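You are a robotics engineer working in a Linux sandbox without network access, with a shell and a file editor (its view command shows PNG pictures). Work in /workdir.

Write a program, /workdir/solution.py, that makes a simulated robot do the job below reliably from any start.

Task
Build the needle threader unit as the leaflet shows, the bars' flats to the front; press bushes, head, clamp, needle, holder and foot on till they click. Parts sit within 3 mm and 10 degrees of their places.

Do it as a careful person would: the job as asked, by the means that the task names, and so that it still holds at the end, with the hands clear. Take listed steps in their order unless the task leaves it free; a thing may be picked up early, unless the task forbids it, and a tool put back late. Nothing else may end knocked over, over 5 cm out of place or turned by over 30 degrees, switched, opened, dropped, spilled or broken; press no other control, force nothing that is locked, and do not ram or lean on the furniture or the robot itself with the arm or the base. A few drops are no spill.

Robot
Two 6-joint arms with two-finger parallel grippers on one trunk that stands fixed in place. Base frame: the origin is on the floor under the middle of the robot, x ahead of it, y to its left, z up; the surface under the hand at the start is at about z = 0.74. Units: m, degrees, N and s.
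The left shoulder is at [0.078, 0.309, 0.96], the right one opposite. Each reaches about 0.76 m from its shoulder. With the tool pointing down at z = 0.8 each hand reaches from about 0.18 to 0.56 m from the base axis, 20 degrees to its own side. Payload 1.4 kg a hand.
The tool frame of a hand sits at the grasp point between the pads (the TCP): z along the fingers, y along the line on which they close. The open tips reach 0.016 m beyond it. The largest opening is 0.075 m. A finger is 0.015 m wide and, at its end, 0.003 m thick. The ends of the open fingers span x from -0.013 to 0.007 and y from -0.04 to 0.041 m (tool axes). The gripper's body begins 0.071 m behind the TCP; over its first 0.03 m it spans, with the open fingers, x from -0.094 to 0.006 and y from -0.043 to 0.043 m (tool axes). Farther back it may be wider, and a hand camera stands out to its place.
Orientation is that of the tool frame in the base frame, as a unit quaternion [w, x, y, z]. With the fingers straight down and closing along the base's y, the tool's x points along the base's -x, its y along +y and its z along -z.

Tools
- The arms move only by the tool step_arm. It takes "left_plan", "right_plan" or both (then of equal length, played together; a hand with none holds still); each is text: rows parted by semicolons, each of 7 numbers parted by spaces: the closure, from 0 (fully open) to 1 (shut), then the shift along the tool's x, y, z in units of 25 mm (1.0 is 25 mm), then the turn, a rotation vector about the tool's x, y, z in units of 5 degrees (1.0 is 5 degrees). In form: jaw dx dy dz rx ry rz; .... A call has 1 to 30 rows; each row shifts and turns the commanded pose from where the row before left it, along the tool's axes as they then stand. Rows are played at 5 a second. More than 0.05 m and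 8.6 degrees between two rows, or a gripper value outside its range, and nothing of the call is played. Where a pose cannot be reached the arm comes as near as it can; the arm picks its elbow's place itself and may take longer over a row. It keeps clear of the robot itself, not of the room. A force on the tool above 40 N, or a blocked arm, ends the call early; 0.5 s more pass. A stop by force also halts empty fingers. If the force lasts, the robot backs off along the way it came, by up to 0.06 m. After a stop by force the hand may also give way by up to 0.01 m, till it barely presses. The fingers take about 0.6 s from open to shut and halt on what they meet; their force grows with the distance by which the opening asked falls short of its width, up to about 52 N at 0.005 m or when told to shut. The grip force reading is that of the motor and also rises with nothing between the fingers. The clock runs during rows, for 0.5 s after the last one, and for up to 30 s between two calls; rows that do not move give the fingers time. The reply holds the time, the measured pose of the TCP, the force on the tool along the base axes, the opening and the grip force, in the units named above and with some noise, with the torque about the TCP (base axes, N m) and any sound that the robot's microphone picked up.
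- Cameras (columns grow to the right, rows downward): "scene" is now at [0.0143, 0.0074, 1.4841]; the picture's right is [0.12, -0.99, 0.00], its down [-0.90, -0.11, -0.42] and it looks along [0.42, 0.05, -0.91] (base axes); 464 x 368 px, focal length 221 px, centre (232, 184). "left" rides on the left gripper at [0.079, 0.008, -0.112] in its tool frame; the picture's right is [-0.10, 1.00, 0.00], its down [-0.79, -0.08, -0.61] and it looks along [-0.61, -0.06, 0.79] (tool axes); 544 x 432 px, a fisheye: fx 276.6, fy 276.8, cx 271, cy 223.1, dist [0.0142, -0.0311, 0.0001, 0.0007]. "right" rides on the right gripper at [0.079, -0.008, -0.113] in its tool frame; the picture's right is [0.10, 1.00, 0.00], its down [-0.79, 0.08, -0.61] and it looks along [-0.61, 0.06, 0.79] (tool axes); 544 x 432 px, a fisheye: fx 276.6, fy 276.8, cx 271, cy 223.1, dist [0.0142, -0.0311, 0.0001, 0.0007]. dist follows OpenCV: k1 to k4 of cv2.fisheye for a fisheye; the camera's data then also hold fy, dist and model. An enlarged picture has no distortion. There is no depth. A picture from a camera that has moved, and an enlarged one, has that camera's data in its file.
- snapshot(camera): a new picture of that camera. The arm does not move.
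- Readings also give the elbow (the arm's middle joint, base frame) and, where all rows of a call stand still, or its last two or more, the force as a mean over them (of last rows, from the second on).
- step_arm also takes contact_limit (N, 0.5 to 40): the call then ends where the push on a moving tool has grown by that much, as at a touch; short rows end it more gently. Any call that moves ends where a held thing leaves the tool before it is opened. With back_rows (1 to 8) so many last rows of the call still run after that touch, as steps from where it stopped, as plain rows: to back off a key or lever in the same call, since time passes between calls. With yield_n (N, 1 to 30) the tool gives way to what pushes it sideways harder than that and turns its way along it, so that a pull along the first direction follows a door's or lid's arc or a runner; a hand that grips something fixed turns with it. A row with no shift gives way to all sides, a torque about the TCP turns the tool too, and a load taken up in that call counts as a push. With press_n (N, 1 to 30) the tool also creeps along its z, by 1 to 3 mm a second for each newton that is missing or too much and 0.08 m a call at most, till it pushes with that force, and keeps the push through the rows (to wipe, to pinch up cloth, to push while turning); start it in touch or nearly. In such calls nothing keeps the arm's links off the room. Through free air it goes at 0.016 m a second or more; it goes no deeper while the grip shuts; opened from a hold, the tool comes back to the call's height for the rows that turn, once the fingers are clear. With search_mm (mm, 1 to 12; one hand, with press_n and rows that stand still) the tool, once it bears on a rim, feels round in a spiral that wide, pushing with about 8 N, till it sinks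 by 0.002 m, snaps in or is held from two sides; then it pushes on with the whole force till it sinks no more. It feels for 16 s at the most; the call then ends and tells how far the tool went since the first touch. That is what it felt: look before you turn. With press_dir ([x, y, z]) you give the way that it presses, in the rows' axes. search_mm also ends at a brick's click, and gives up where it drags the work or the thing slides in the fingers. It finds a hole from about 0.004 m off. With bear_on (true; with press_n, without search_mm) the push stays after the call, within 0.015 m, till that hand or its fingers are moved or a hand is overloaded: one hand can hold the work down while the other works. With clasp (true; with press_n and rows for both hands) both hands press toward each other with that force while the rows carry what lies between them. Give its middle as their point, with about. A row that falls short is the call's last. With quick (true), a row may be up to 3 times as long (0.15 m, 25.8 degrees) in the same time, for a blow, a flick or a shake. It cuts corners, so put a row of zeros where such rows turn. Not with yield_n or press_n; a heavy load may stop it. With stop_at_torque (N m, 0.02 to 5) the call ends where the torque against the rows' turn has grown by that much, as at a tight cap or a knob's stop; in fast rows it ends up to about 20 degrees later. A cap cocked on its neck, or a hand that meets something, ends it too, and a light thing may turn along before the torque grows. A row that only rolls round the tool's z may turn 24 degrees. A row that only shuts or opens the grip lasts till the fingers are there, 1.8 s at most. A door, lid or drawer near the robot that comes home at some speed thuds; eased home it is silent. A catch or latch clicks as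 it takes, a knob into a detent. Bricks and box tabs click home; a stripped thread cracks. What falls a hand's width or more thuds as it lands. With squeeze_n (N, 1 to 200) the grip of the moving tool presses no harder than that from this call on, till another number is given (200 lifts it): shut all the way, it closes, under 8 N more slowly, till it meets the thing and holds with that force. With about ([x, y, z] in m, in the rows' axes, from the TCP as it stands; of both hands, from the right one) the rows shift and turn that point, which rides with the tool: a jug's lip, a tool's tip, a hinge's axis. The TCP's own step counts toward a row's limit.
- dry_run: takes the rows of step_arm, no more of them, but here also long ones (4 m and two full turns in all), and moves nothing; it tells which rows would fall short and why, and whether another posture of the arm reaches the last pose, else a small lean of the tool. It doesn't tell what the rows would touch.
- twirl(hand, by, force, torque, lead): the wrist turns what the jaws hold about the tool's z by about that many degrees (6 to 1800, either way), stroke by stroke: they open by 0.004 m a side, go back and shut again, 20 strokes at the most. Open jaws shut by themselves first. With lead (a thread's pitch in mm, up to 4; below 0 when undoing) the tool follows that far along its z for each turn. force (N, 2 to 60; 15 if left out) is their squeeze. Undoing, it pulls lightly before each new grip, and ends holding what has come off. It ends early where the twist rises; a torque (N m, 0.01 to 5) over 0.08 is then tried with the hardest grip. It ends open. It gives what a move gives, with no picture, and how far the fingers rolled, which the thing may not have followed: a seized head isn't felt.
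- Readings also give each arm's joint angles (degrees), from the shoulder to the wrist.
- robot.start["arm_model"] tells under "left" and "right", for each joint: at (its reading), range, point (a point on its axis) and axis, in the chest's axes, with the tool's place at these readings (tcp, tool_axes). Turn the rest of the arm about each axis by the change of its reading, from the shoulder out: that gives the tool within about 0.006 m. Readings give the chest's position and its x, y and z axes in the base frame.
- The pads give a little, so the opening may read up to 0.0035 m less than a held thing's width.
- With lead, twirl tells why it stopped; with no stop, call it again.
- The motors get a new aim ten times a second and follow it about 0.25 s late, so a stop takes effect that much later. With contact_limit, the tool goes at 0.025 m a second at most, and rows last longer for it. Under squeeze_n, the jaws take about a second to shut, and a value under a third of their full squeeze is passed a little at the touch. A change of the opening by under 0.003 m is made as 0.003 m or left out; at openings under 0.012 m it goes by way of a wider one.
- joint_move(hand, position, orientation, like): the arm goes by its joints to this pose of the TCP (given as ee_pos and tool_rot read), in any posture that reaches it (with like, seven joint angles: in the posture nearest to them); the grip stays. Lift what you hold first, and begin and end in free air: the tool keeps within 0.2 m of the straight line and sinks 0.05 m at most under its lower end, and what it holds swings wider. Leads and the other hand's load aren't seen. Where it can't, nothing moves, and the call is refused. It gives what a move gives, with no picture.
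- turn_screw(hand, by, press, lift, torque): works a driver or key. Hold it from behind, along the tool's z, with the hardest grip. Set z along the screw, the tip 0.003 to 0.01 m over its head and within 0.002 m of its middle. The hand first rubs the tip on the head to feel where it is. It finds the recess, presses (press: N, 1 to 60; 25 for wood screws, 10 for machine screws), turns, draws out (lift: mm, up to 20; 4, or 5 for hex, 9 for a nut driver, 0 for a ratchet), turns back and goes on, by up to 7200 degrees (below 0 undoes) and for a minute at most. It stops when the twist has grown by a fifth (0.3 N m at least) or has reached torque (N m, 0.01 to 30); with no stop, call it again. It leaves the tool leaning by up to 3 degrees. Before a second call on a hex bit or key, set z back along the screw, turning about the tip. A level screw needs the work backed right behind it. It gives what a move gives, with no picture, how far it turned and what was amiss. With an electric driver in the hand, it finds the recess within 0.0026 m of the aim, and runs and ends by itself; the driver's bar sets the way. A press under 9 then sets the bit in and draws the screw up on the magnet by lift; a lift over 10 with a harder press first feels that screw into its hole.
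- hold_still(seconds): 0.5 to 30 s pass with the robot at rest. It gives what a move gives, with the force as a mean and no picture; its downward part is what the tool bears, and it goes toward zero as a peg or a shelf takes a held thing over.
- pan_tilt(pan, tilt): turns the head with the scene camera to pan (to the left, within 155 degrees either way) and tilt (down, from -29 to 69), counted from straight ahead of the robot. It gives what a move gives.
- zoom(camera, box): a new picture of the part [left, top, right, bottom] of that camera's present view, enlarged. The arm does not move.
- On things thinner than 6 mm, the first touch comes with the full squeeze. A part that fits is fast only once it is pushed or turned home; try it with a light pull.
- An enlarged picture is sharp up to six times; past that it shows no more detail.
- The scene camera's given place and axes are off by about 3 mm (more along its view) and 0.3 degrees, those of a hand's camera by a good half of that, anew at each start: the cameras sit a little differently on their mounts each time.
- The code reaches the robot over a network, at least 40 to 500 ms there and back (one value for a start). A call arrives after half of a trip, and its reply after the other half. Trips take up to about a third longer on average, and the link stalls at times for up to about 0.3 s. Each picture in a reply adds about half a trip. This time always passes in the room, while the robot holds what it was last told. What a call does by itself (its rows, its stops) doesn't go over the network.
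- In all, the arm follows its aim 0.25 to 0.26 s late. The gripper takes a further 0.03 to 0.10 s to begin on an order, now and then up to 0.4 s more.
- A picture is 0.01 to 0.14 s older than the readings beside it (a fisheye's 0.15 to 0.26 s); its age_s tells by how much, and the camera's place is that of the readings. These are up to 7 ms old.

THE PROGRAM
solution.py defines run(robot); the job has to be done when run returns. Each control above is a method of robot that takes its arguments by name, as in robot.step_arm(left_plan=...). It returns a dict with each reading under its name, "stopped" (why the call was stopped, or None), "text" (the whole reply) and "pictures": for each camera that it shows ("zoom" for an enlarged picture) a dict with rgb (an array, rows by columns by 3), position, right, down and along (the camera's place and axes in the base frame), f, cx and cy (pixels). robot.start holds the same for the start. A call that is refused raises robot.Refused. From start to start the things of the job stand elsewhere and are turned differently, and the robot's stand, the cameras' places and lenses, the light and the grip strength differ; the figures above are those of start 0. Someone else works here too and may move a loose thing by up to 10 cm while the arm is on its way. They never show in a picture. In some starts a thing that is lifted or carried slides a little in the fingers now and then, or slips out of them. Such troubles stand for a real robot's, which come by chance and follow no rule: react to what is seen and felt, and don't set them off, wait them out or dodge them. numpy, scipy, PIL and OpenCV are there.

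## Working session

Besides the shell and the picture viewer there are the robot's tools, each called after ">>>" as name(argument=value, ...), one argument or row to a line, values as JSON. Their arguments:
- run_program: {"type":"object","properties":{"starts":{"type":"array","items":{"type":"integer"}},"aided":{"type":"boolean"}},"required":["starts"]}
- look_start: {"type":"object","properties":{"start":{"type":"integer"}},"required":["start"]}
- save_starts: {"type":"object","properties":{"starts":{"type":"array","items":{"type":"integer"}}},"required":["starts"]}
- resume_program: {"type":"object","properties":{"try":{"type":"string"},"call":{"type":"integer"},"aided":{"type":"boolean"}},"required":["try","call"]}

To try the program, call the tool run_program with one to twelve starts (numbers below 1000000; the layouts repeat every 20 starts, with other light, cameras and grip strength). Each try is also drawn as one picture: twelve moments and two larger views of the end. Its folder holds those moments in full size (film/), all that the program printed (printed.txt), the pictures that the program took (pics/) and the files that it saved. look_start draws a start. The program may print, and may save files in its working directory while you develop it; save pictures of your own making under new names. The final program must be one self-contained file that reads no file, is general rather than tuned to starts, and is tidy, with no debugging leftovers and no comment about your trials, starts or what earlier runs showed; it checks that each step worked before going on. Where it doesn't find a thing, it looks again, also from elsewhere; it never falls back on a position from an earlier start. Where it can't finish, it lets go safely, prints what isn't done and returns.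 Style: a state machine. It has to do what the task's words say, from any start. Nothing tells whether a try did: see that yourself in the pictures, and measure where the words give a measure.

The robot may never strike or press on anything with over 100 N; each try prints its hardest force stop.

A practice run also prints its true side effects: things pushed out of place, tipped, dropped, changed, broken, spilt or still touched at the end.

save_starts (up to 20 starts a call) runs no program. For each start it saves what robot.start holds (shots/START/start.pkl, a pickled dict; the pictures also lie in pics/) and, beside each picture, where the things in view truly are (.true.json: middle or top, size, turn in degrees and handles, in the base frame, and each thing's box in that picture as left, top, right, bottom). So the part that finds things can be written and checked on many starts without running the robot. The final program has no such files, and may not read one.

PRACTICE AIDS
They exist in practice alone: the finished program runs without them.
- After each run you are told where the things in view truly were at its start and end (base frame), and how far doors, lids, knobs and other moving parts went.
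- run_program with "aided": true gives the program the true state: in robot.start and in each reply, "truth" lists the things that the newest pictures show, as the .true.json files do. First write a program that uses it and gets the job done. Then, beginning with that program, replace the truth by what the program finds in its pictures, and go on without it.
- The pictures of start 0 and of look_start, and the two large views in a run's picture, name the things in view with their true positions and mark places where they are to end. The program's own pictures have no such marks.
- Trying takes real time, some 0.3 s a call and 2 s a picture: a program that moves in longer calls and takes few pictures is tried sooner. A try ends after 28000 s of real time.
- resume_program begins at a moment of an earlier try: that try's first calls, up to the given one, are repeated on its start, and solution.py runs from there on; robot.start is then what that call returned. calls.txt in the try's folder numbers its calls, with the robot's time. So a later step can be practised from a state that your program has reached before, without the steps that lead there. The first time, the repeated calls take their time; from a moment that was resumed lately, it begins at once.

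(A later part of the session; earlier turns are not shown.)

```bash
cd /workdir; ls; ls dev runs; cat dev/lib0.py; cat dev/kin1.py; cat solution.py
```

```text
dev
pics
runs
shots
solution.py
start0
dev:
__pycache__
kin0.py
kin1.py
lib0.py
mont.py
plot.py

runs:
002_start1
003_start0
004_start0
005_start0
006_start0
007_start0
008_start0
009_start0
009_start14
009_start19
009_start4
010_start0
010_start20
010_start40
011_start0
012_start0
012_start20
012_start40
import numpy as np, time, pickle
from PIL import Image
from scipy.spatial.transform import Rotation as Rot
def q2R(q): return Rot.from_quat([q[1],q[2],q[3],q[0]]).as_matrix()
def R2q(R):
    q=Rot.from_matrix(R).as_quat(); return [float(q[3]),float(q[0]),float(q[1]),float(q[2])]
DOWN=np.diag([-1.,1,-1])
def ori(yaw=0,pitch=0,roll=0):
    # pitch>0: fingers lean forward
    return Rot.from_euler('z',yaw,degrees=True).as_matrix()@Rot.from_euler('y',-pitch,degrees=True).as_matrix()@Rot.from_euler('x',roll,degrees=True).as_matrix()@DOWN
class Arm:
    def __init__(s,robot,side):
        s.r=robot;s.side=side;s.last=robot.start
        s.p=np.array(robot.start[side+'_ee_pos']);s.R=q2R(robot.start[side+'_tool_rot']);s.jaw=0
    def meas(s): return np.array(s.last[s.side+'_ee_pos']),q2R(s.last[s.side+'_tool_rot'])
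    def rows(s,p,R,step=0.03,astep=7):
        n=int(max(1,np.ceil(np.linalg.norm(p-s.p)/step),np.ceil(np.degrees(Rot.from_matrix(s.R.T@R).magnitude())/astep)))
        rv=Rot.from_matrix(s.R.T@R).as_rotvec()/n; dp=(p-s.p)/n
        out=[]
        for i in range(n):
            d=s.R.T@dp
            out.append(' '.join(f'{v:.5f}' for v in [s.jaw,*(d/0.025),*(np.degrees(rv)/5)]))
            s.p=s.p+dp; s.R=s.R@Rot.from_rotvec(rv).as_matrix()
        return out
    def play(s,rows,**kw):
        for i in range(0,len(rows),30):
            s.last=s.r.step_arm(**{s.side+'_plan':';'.join(rows[i:i+30])},**kw)
        return s.last
    def go(s,p,R=None,step=0.03,wait=2,**kw):
        rows=s.rows(np.array(p,float),s.R if R is None else R,step)+[f'{s.jaw} 0 0 0 0 0 0']*wait
        return s.play(rows,**kw)
    def show(s,tag=''):
        r=s.last;k=s.side
        print(tag,r['time'],r['stopped'],'cmd',np.round(s.p,4),'got',r[k+'_ee_pos'],r[k+'_tool_rot'],'F',r[k+'_force'],'gap',r[k+'_finger_gap'],r[k+'_grip_force'],r[k+'_joint angles'])
def fish(c,P):
    d=np.asarray(P,float)-c['position'];x,y,z=d@c['right'],d@c['down'],d@c['along']
    if 'dist' not in c: return np.array([c['cx']+c['f']*x/z,c['cy']+c['f']*y/z])
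    r=np.hypot(x,y);th=np.arctan2(r,z);k=c['dist'];td=th*(1+k[0]*th**2+k[1]*th**4+k[2]*th**6+k[3]*th**8)
    return np.array([c['cx']+c['f']*td*x/r,c['cy']+c['fy']*td*y/r])
import numpy as np
from scipy.spatial.transform import Rotation as Rot
def rx(a): c,s=np.cos(a),np.sin(a); return np.array([[1,0,0],[0,c,-s],[0,s,c]])
def ry(a): c,s=np.cos(a),np.sin(a); return np.array([[c,0,s],[0,1,0],[-s,0,c]])
def rz(a): c,s=np.cos(a),np.sin(a); return np.array([[c,-s,0],[s,c,0],[0,0,1]])
LIM=np.radians([[-148,173],[-88,118],[2,175],[-88,88],[2,178],[-118,118]])
def ik(side,p,R):
    # plain angles: yaw, shoulder, elbow, wrist pitch, wrist yaw, roll (right-arm signs, last two centred)
    W=p-0.1663*R[:,2]-0.044*R[:,0]-np.array([0.06,0.3*side,0.96])
    a=np.arctan2(W[1],W[0]); M=rz(-a)@R@ry(-np.pi/2)
    # M=Ry(f) Rz(g) Rx(h)
    g=np.arcsin(M[1,0]); f=np.arctan2(-M[2,0],M[0,0]); h=np.arctan2(-M[1,2],M[1,1])
    r=np.hypot(W[0],W[1])-0.02-0.074*np.cos(f); z=W[2]+0.074*np.sin(f)
    L1,L2=0.264,np.hypot(0.245,0.06); d=np.hypot(r,z)
    c=(d*d-L1*L1-L2*L2)/(2*L1*L2)
    if abs(c)>1: return None
    e=np.arccos(c); sh=np.arctan2(r,z)-np.arctan2(L2*np.sin(e),L1+L2*np.cos(e)); el=e+np.arctan2(0.06,0.245)
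    return np.array([a,sh,el,f-(sh+el-np.pi/2),np.pi/2-g,h])
def ok(side,p,R,m=np.radians(4)):
    q=ik(side,np.array(p),R)
    return q is not None and (q>LIM[:,0]+m).all() and (q<LIM[:,1]-m).all() and q[2]>np.radians(38)
def fk(side,q):
    a,sh,el,w,g,h=q; f=sh+el-np.pi/2+w; e=el-np.arctan2(0.06,0.245); L1,L2=0.264,np.hypot(0.245,0.06)
    r=0.02+L1*np.sin(sh)+L2*np.sin(sh+e)+0.074*np.cos(f); z=L1*np.cos(sh)+L2*np.cos(sh+e)-0.074*np.sin(f)
    R=rz(a)@ry(f)@rz(np.pi/2-g)@rx(h)@ry(np.pi/2)
    return np.array([0.06+r*np.cos(a),0.3*side+r*np.sin(a),0.96+z])+0.1663*R[:,2]+0.044*R[:,0],R
def readq(side,r):
    q=np.radians(np.array(r[('left' if side>0 else 'right')+'_joint angles'])[[0,1,3,4,5,6]])
    if side>0: q=q*[-1,1,1,1,-1,-1]+[0,0,0,0,np.pi,0]
    return q
import sys,os; sys.path.insert(0,'/workdir/dev')
from lib0 import *; import kin1
np.set_printoptions(precision=2,suppress=True,linewidth=200)
def run(robot):
    no=int(os.getcwd().split('start')[-1]); out=open('log.txt','w')
    A=Arm(robot,'right'); sg=-1
    A.go([0.42,-0.3,1.03],ori(0,40),wait=4)
    Z=['0 0 0 0 0 0 0']
    A.play(A.rows(*A.meas())+Z*3); A.play(A.rows(*A.meas())+Z*3)
    p0=A.p.copy(); R0=A.R.copy(); log=[]
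    def rec(t): log.append((t,(A.p-p0)*1000,(A.meas()[0]-p0)*1000,A.last.get('right_mean force'),np.degrees(kin1.readq(sg,A.last)),np.degrees(kin1.ik(sg,A.p,A.R))))
    ax={0:1,20:0,40:2}[no]; e=np.eye(3)[ax]; amp=(8,8,16)[ax]
    st=amp/32
    for k in list(range(1,33))+list(range(31,-33,-1))+list(range(-31,1)):
        A.play(A.rows(p0+e*k*st*1e-3,R0)+Z*3); rec('ramp')
    pickle.dump(log,open('log.pkl','wb'))
```

```bash
cd /workdir; ls start0/pics; ls runs/007_start0 runs/007_start0/pics | head -80; cat shots/0/pics/*scene*.true.json | head -c 6000
```

```text
000_left.json
000_left.png
000_right.json
000_right.png
000_scene.json
000_scene.png
runs/007_start0:
calls.txt
film
film.png
log.pkl
pics
printed.txt
solution.py

runs/007_start0/pics:
000_left.json
000_left.png
000_right.json
000_right.png
000_scene.json
000_scene.png
004_right.json
004_right.png
005_zoom.json
005_zoom.png
007_zoom.json
007_zoom.png
008_zoom.json
008_zoom.png
009_zoom.json
009_zoom.png
010_zoom.json
010_zoom.png
011_zoom.json
011_zoom.png
014_right.json
014_right.png
015_zoom.json
015_zoom.png
016_zoom.json
016_zoom.png
017_zoom.json
017_zoom.png
018_zoom.json
018_zoom.png
019_zoom.json
019_zoom.png
020_zoom.json
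020_zoom.png
022_zoom.json
022_zoom.png
023_zoom.json
023_zoom.png
024_zoom.json
024_zoom.png
025_zoom.json
025_zoom.png
031_right.json
031_right.png
032_zoom.json
032_zoom.png
033_zoom.json
033_zoom.png
034_zoom.json
034_zoom.png
042_left.json
042_left.png
043_zoom.json
043_zoom.png
044_zoom.json
044_zoom.png
045_zoom.json
045_zoom.png
046_zoom.json
046_zoom.png
047_zoom.json
047_zoom.png
050_left.json
050_left.png
051_zoom.json
051_zoom.png
052_zoom.json
052_zoom.png
053_zoom.json
053_zoom.png
{"time_s": 0.0, "things": [{"name": "threader shaft", "centre": [0.42, 0.14, 0.812], "size": [0.005, 0.004, 0.118], "yaw": -90.0, "tilt": 0, "foot_top_z": [0.753, 0.87]}, {"name": "needle bar", "centre": [0.421, -0.13, 0.818], "size": [0.007, 0.006, 0.13], "yaw": -90.0, "tilt": 0, "foot_top_z": [0.753, 0.883], "box": [282, 154, 290, 171]}, {"name": "presser bar", "centre": [0.421, -0.195, 0.835], "size": [0.007, 0.006, 0.164], "yaw": -90.0, "tilt": 0, "foot_top_z": [0.753, 0.917]}, {"name": "oil ring", "centre": [0.35, -0.13, 0.764], "size": [0.014, 0.014, 0.007], "yaw": -90.0, "tilt": 0, "foot_top_z": [0.761, 0.768]}, {"name": "presser spring", "centre": [0.35, -0.195, 0.778], "size": [0.013, 0.013, 0.034], "yaw": -90.0, "tilt": 0, "foot_top_z": [0.761, 0.795]}, {"name": "presser collar", "centre": [0.35, -0.26, 0.765], "size": [0.014, 0.014, 0.008], "yaw": -90.0, "tilt": 0, "foot_top_z": [0.761, 0.769]}, {"name": "return spring", "centre": [0.42, 0.205, 0.772], "size": [0.01, 0.01, 0.022], "yaw": -90.0, "tilt": 0, "foot_top_z": [0.761, 0.783]}, {"name": "threader lever", "centre": [0.35, 0.155, 0.766], "size": [0.042, 0.013, 0.01], "yaw": -90.0, "tilt": 0, "foot_top_z": [0.761, 0.771], "box": [197, 178, 209, 183]}, {"name": "stop collar", "centre": [0.35, 0.23, 0.765], "size":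 [0.011, 0.011, 0.008], "yaw": -90.0, "tilt": 0, "foot_top_z": [0.761, 0.769]}, {"name": "bronze bush", "centre": [0.452, -0.088, 0.761], "size": [0.016, 0.016, 0.017], "yaw": 123.0, "tilt": 0, "foot_top_z": [0.753, 0.77]}, {"name": "bronze bush", "centre": [0.453, 0.095, 0.761], "size": [0.016, 0.016, 0.017], "yaw": -6.0, "tilt": 0, "foot_top_z": [0.753, 0.77]}, {"name": "threader head", "centre": [0.294, 0.136, 0.767], "size": [0.037, 0.018, 0.012], "yaw": -90.0, "tilt": 0, "foot_top_z": [0.761, 0.773], "box": [199, 192, 211, 198]}, {"name": "needle clamp", "centre": [0.29, -0.136, 0.77], "size": [0.026, 0.01, 0.018], "yaw": -90.0, "tilt": 0, "foot_top_z": [0.761, 0.779]}, {"name": "foot holder", "centre": [0.288, -0.195, 0.771], "size": [0.012, 0.022, 0.02], "yaw": -90.0, "tilt": 0, "foot_top_z": [0.761, 0.78]}, {"name": "zigzag foot", "centre": [0.285, -0.26, 0.765], "size": [0.016, 0.033, 0.009], "yaw": -90.0, "tilt": 0, "foot_top_z": [0.761, 0.77], "box": [318, 206, 323, 216]}, {"name": "head frame", "centre": [0.35, 0.005, 0.818], "size": [0.15, 0.11, 0.13], "yaw": -90.0, "tilt": 0, "foot_top_z": [0.753, 0.883], "box": [222, 163, 266, 202]}]}
```

View /workdir/start0/pics/000_scene.png

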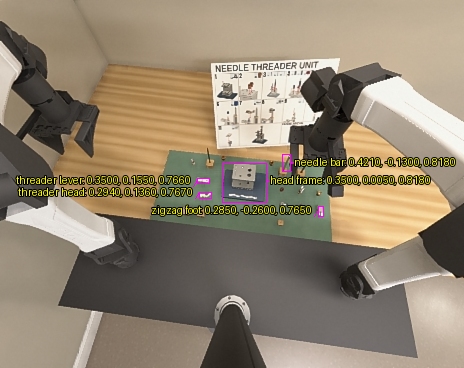

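```bash
cd /workdir; cat dev/mont.py; cat runs/007_start0/solution.py; python3 dev/mont.py /tmp/a.png 4 400 runs/007_start0/pics/0{05,07,08,09,10,11,15,16,17,18,19,20}_zoom.png; python3 dev/mont.py /tmp/b.png 4 400 runs/007_start0/pics/0{22,23,24,25,32,33,34,43,44,45,46,47,51,52,53}_zoom.png
```

```text
import sys,glob
from PIL import Image, ImageDraw
# usage: mont.py out cols size files...
out,cols,size=sys.argv[1],int(sys.argv[2]),int(sys.argv[3]); fs=sys.argv[4:]
ims=[Image.open(f).convert('RGB') for f in fs]
ims=[i.resize((int(i.width*size/max(i.size)),int(i.height*size/max(i.size))),Image.LANCZOS) if max(i.size)!=size else i for i in ims]
W=max(i.width for i in ims);H=max(i.height for i in ims)
M=Image.new('RGB',(W*cols,H*((len(ims)+cols-1)//cols)))
for k,i in enumerate(ims):
    ImageDraw.Draw(i).text((3,3),fs[k].split('/')[-1][:-4],fill=(255,0,255))
    M.paste(i,((k%cols)*W,(k//cols)*H))
M.save(out)
import sys; sys.path.insert(0,'/workdir/dev')
from lib0 import *
def run(robot):
    R=Arm(robot,'right'); L=Arm(robot,'left')
    log=[]
    def look(A,pts,w=90):
        robot.hold_still(seconds=0.7)
        r=robot.snapshot(camera=A.side); c=r['pictures'][A.side]; log.append(('snap',c,r.get('truth')))
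        for P in pts:
            u=fish(c,P); x=int(np.clip(u[0]-w/2,0,544-w)); y=int(np.clip(u[1]-w/2,0,432-w))
            r=robot.zoom(camera=A.side,box=[x,y,x+w,y+w]); log.append(('zoom',r['pictures']['zoom'],r.get('truth')))
    # right side parts from above
    R.go([0.33,-0.2,0.96],ori(0,0)); R.go([0.31,-0.2,0.84],ori(0,0)); R.show()
    look(R,[(0.29,-0.135,0.77),(0.288,-0.195,0.77),(0.285,-0.26,0.765),(0.23,-0.13,0.78),(0.35,-0.13,0.765),(0.35,-0.26,0.765)])
    R.go([0.27,-0.2,0.84],ori(0,35)); R.show()
    look(R,[(0.29,-0.135,0.77),(0.288,-0.195,0.77),(0.285,-0.26,0.765),(0.23,-0.13,0.78),(0.35,-0.13,0.765),(0.35,-0.195,0.775),(0.35,-0.26,0.765),(0.42,-0.13,0.87),(0.42,-0.195,0.905),(0.42,-0.13,0.77)])
    R.go([0.3,-0.2,0.96],ori(0,0)); R.go([0.40,0.0,0.96],ori(0,0));R.go([0.41,0.0,0.925],ori(0,0)); R.show()
    look(R,[(0.35,-0.01,0.85),(0.35,0.025,0.85),(0.42,-0.13,0.87)])
    R.go([0.40,-0.0,0.97],ori(0,0));R.go([0.25,-0.4,1.0],ori(0,0))
    L.go([0.33,0.2,0.96],ori(0,0)); L.go([0.34,0.17,0.84],ori(0,0)); L.show()
    look(L,[(0.295,0.14,0.767),(0.35,0.155,0.767),(0.35,0.23,0.765),(0.23,0.14,0.76),(0.23,0.19,0.76)])
    L.go([0.27,0.17,0.84],ori(0,35)); L.show()
    look(L,[(0.295,0.14,0.767),(0.35,0.155,0.767),(0.35,0.23,0.765),(0.42,0.205,0.77),(0.42,0.14,0.86),(0.453,0.095,0.76),(0.35,0.02,0.85),(0.35,0.02,0.79)])
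    pickle.dump(log,open('log.pkl','wb'))
```

View /tmp/a.png

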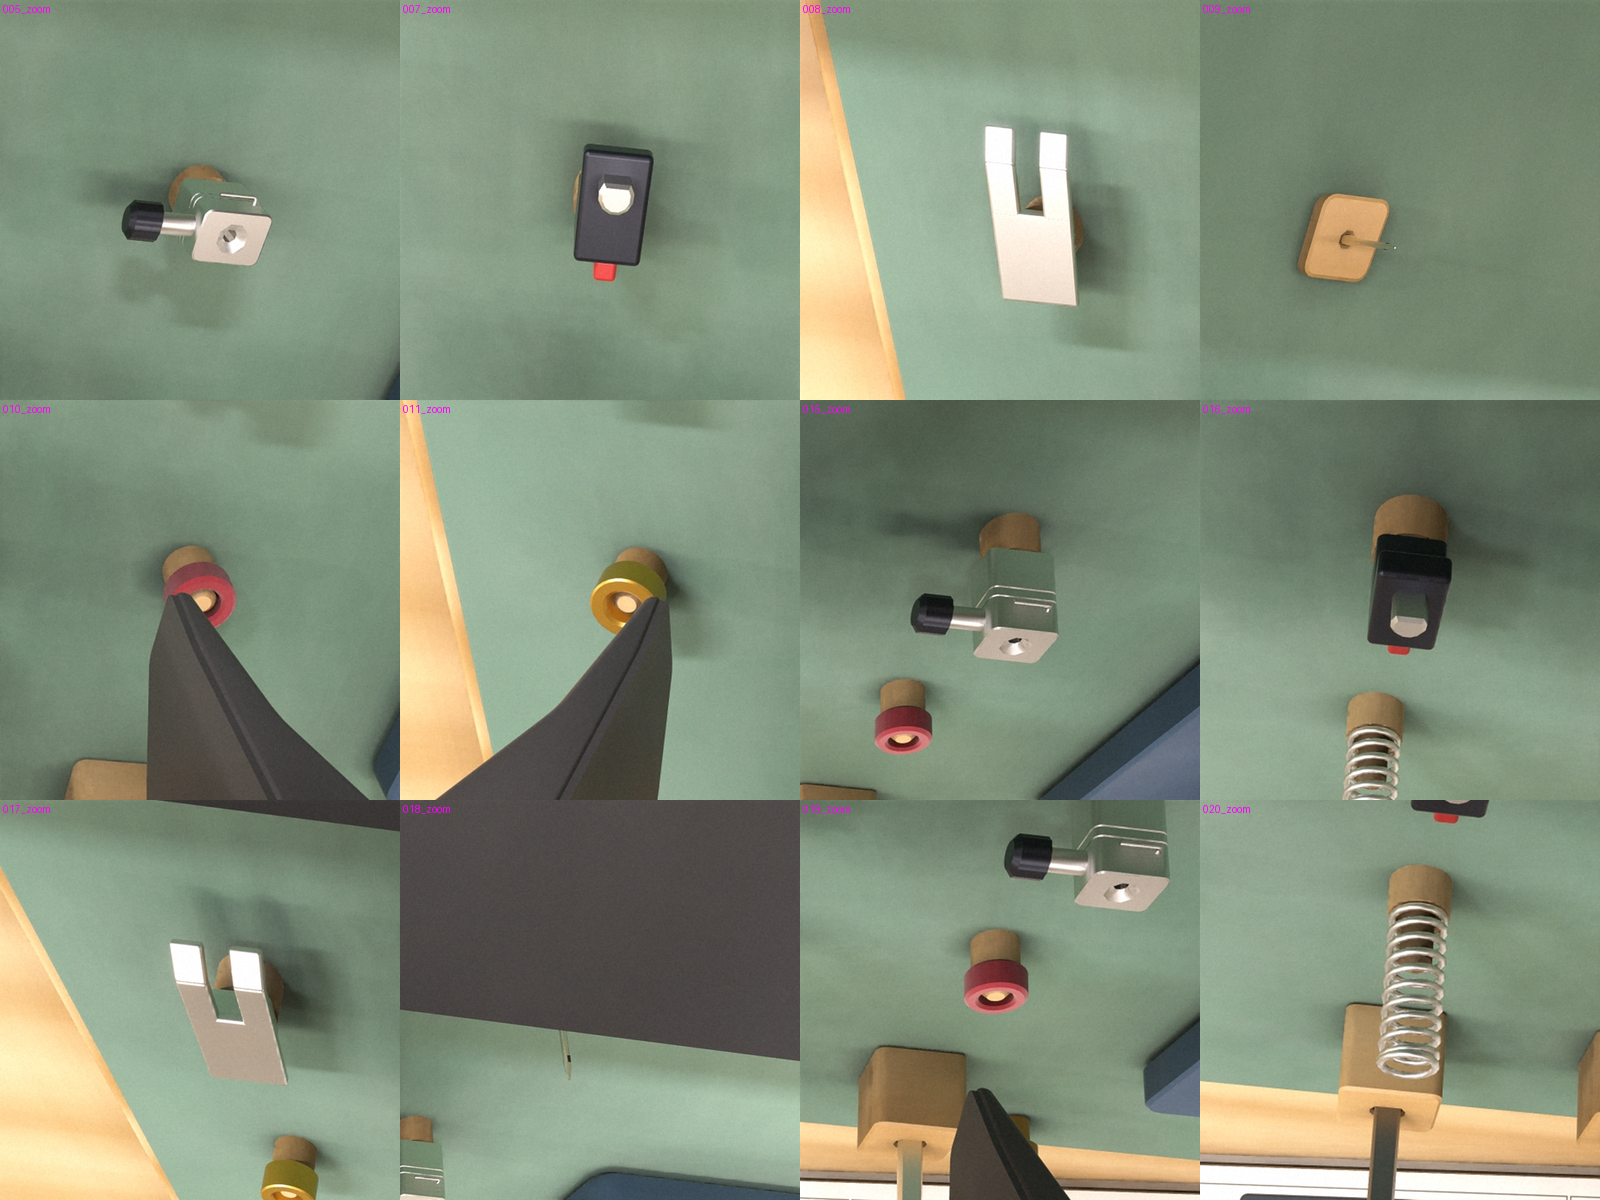

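View /tmp/b.png

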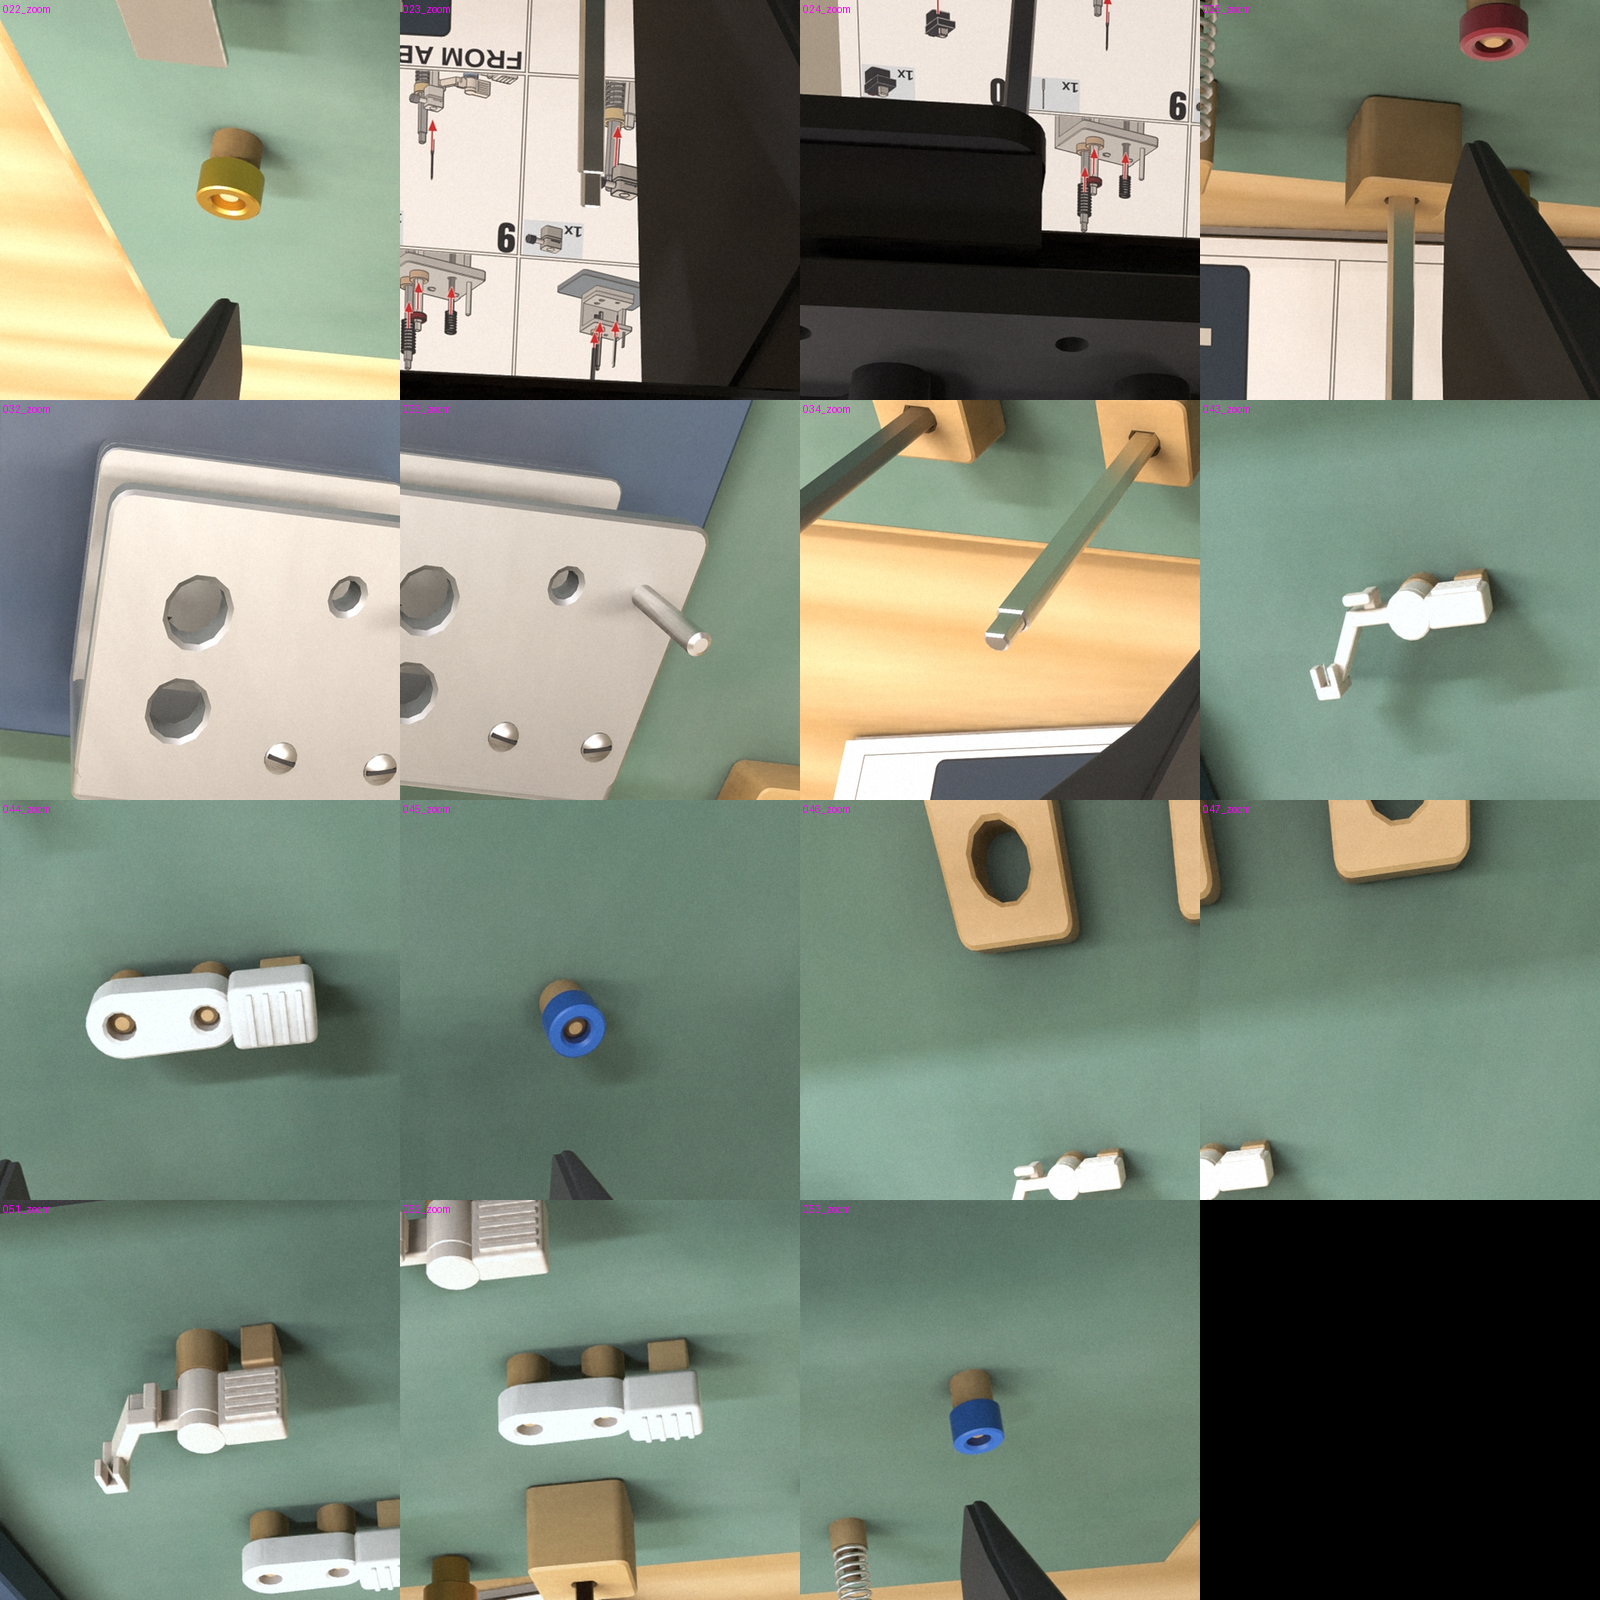

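```bash
cd /workdir; ls runs/006_start0/pics/*.png; python3 dev/mont.py /tmp/a.png 4 450 $(ls runs/006_start0/pics/*zoom.png | head -12)
```

```text
runs/006_start0/pics/000_left.png
runs/006_start0/pics/000_right.png
runs/006_start0/pics/000_scene.png
runs/006_start0/pics/006_right.png
runs/006_start0/pics/007_zoom.png
runs/006_start0/pics/008_zoom.png
runs/006_start0/pics/009_zoom.png
runs/006_start0/pics/010_zoom.png
runs/006_start0/pics/011_zoom.png
runs/006_start0/pics/012_zoom.png
runs/006_start0/pics/013_zoom.png
runs/006_start0/pics/014_zoom.png
runs/006_start0/pics/015_zoom.png
runs/006_start0/pics/016_zoom.png
runs/006_start0/pics/017_zoom.png
runs/006_start0/pics/018_zoom.png
runs/006_start0/pics/019_zoom.png
```

View /tmp/a.png

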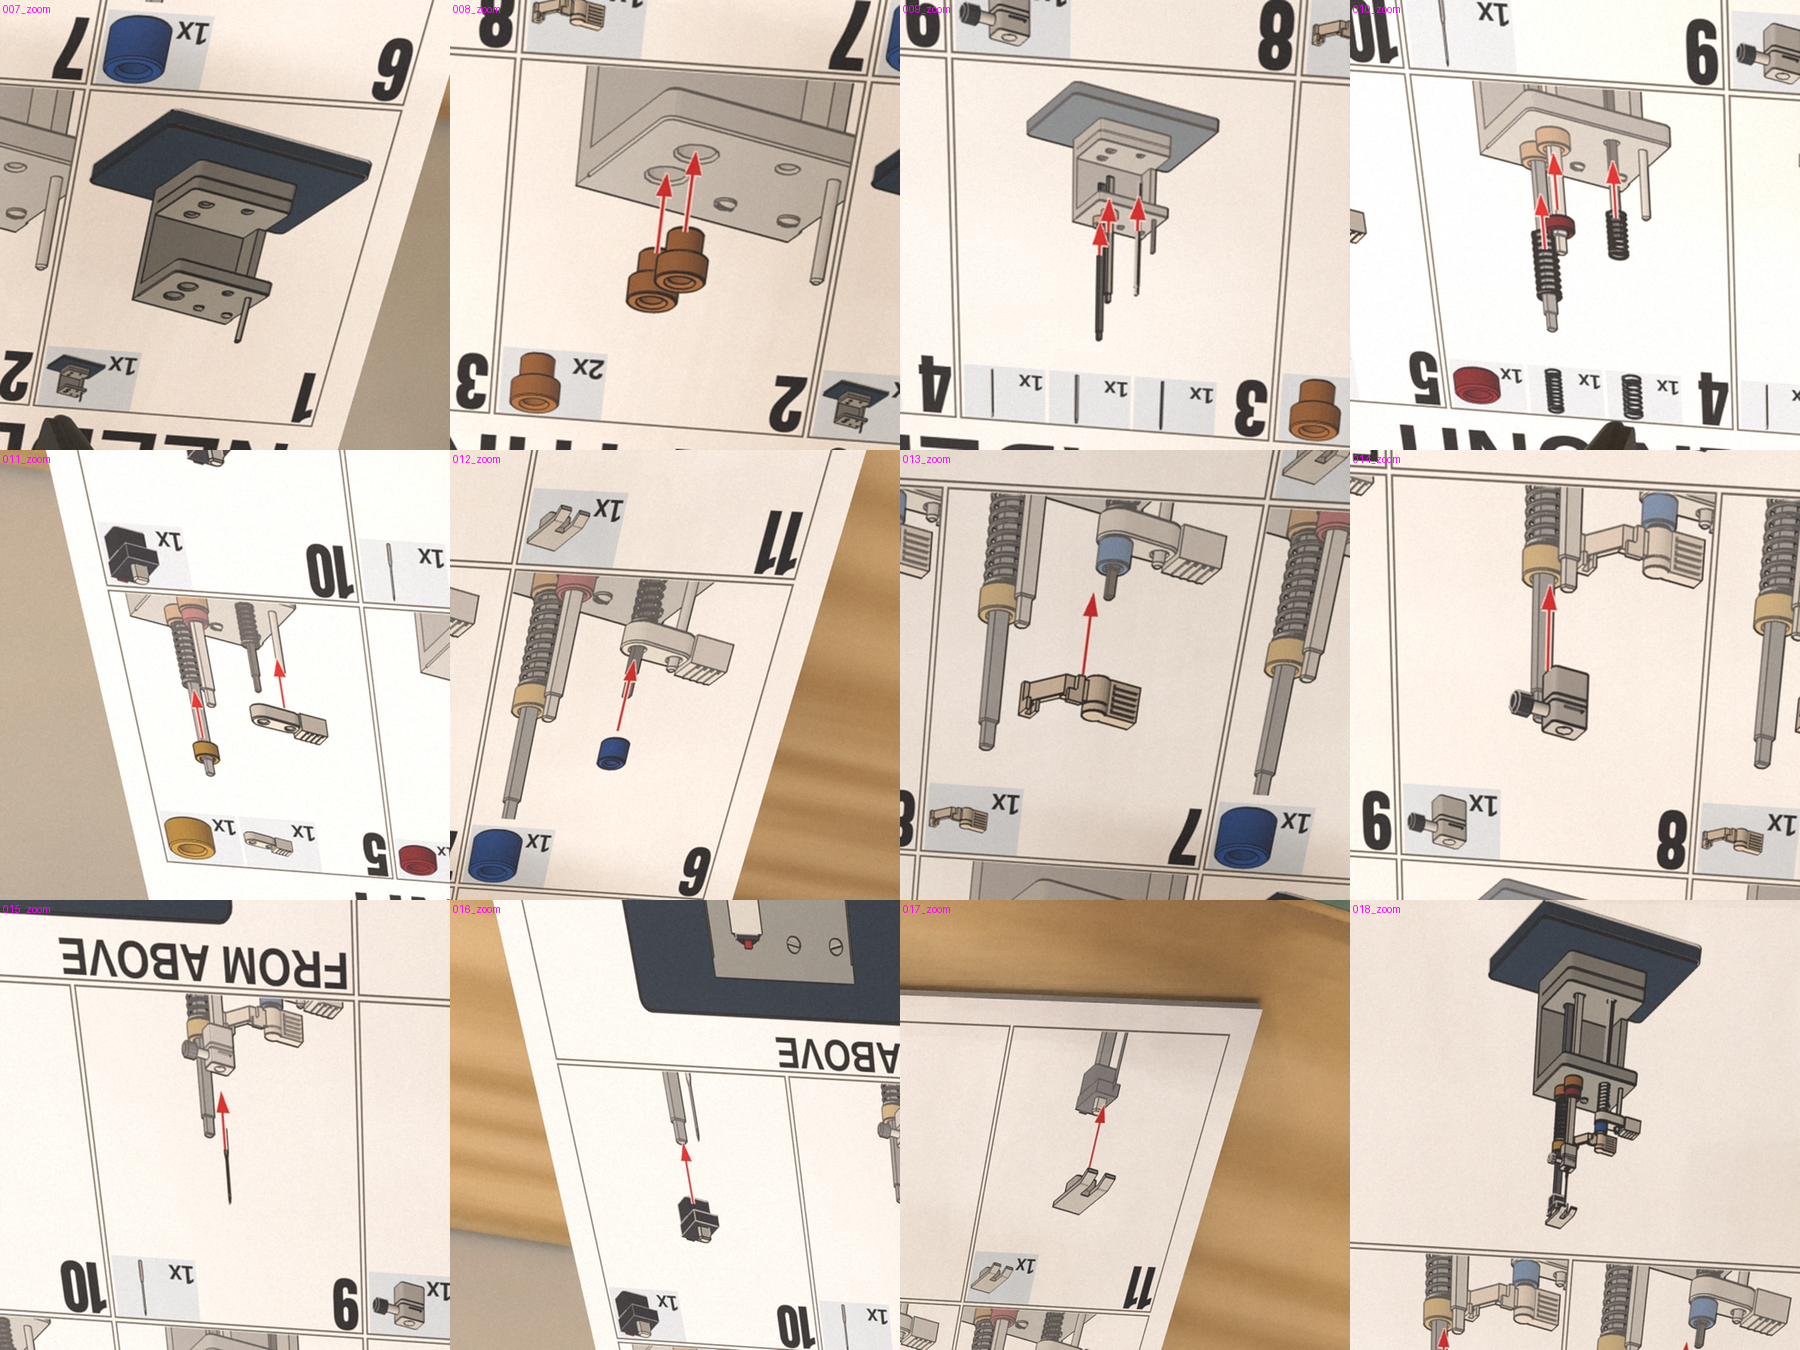

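```bash
cd /workdir; ls runs/003_start0/pics/*.png runs/008_start0/pics/*.png | xargs -n1 basename | tr '\n' ' '; python3 dev/mont.py /tmp/a.png 3 544 runs/007_start0/pics/0{04,14,31}_right.png runs/007_start0/pics/0{42,50}_left.png runs/006_start0/pics/019_zoom.png; python3 -c "
import pickle
L=pickle.load(open('runs/007_start0/log.pkl','rb'))
print(len(L)); c=L[0][1]; print({k:v for k,v in c.items() if k!='rgb'}); c=L[1][1]; print({k:v for k,v in c.items() if k!='rgb'})"
```

```text
000_left.png 000_right.png 000_scene.png 003_scene.png 004_zoom.png 005_zoom.png 006_zoom.png 007_zoom.png 008_zoom.png 009_zoom.png 010_zoom.png 011_zoom.png 012_zoom.png 013_zoom.png 000_left.png 000_right.png 000_scene.png 006_left.png 007_zoom.png 008_zoom.png 009_zoom.png 012_scene.png 013_zoom.png 014_zoom.png 016_right.png 017_zoom.png 021_right.png 022_zoom.png 025_right.png 026_zoom.png 027_zoom.png 030_left.png 031_zoom.png 035_left.png 036_zoom.png 037_zoom.png 039_scene.png 040_zoom.png 041_zoom.png 37
{'position': array([ 0.2327, -0.2084,  0.9601]), 'right': array([-0.0945,  0.9954,  0.0155]), 'down': array([0.7868, 0.0651, 0.6138]), 'along': array([ 0.6099,  0.0701, -0.7894]), 'f': 276.6, 'cx': 271.0, 'cy': 223.1, 'fy': 276.8, 'dist': array([ 0.0142, -0.0311,  0.0001,  0.0007]), 'model': 'fisheye', 'age_s': 0.203}
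{'position': array([ 0.2326, -0.2084,  0.9601]), 'right': array([-0.0945,  0.9954,  0.0155]), 'down': array([0.7868, 0.0651, 0.6137]), 'along': array([ 0.6099,  0.0701, -0.7894]), 'f': 1304.8, 'cx': -200.1, 'cy': 764.9, 'age_s': 0.206}
```

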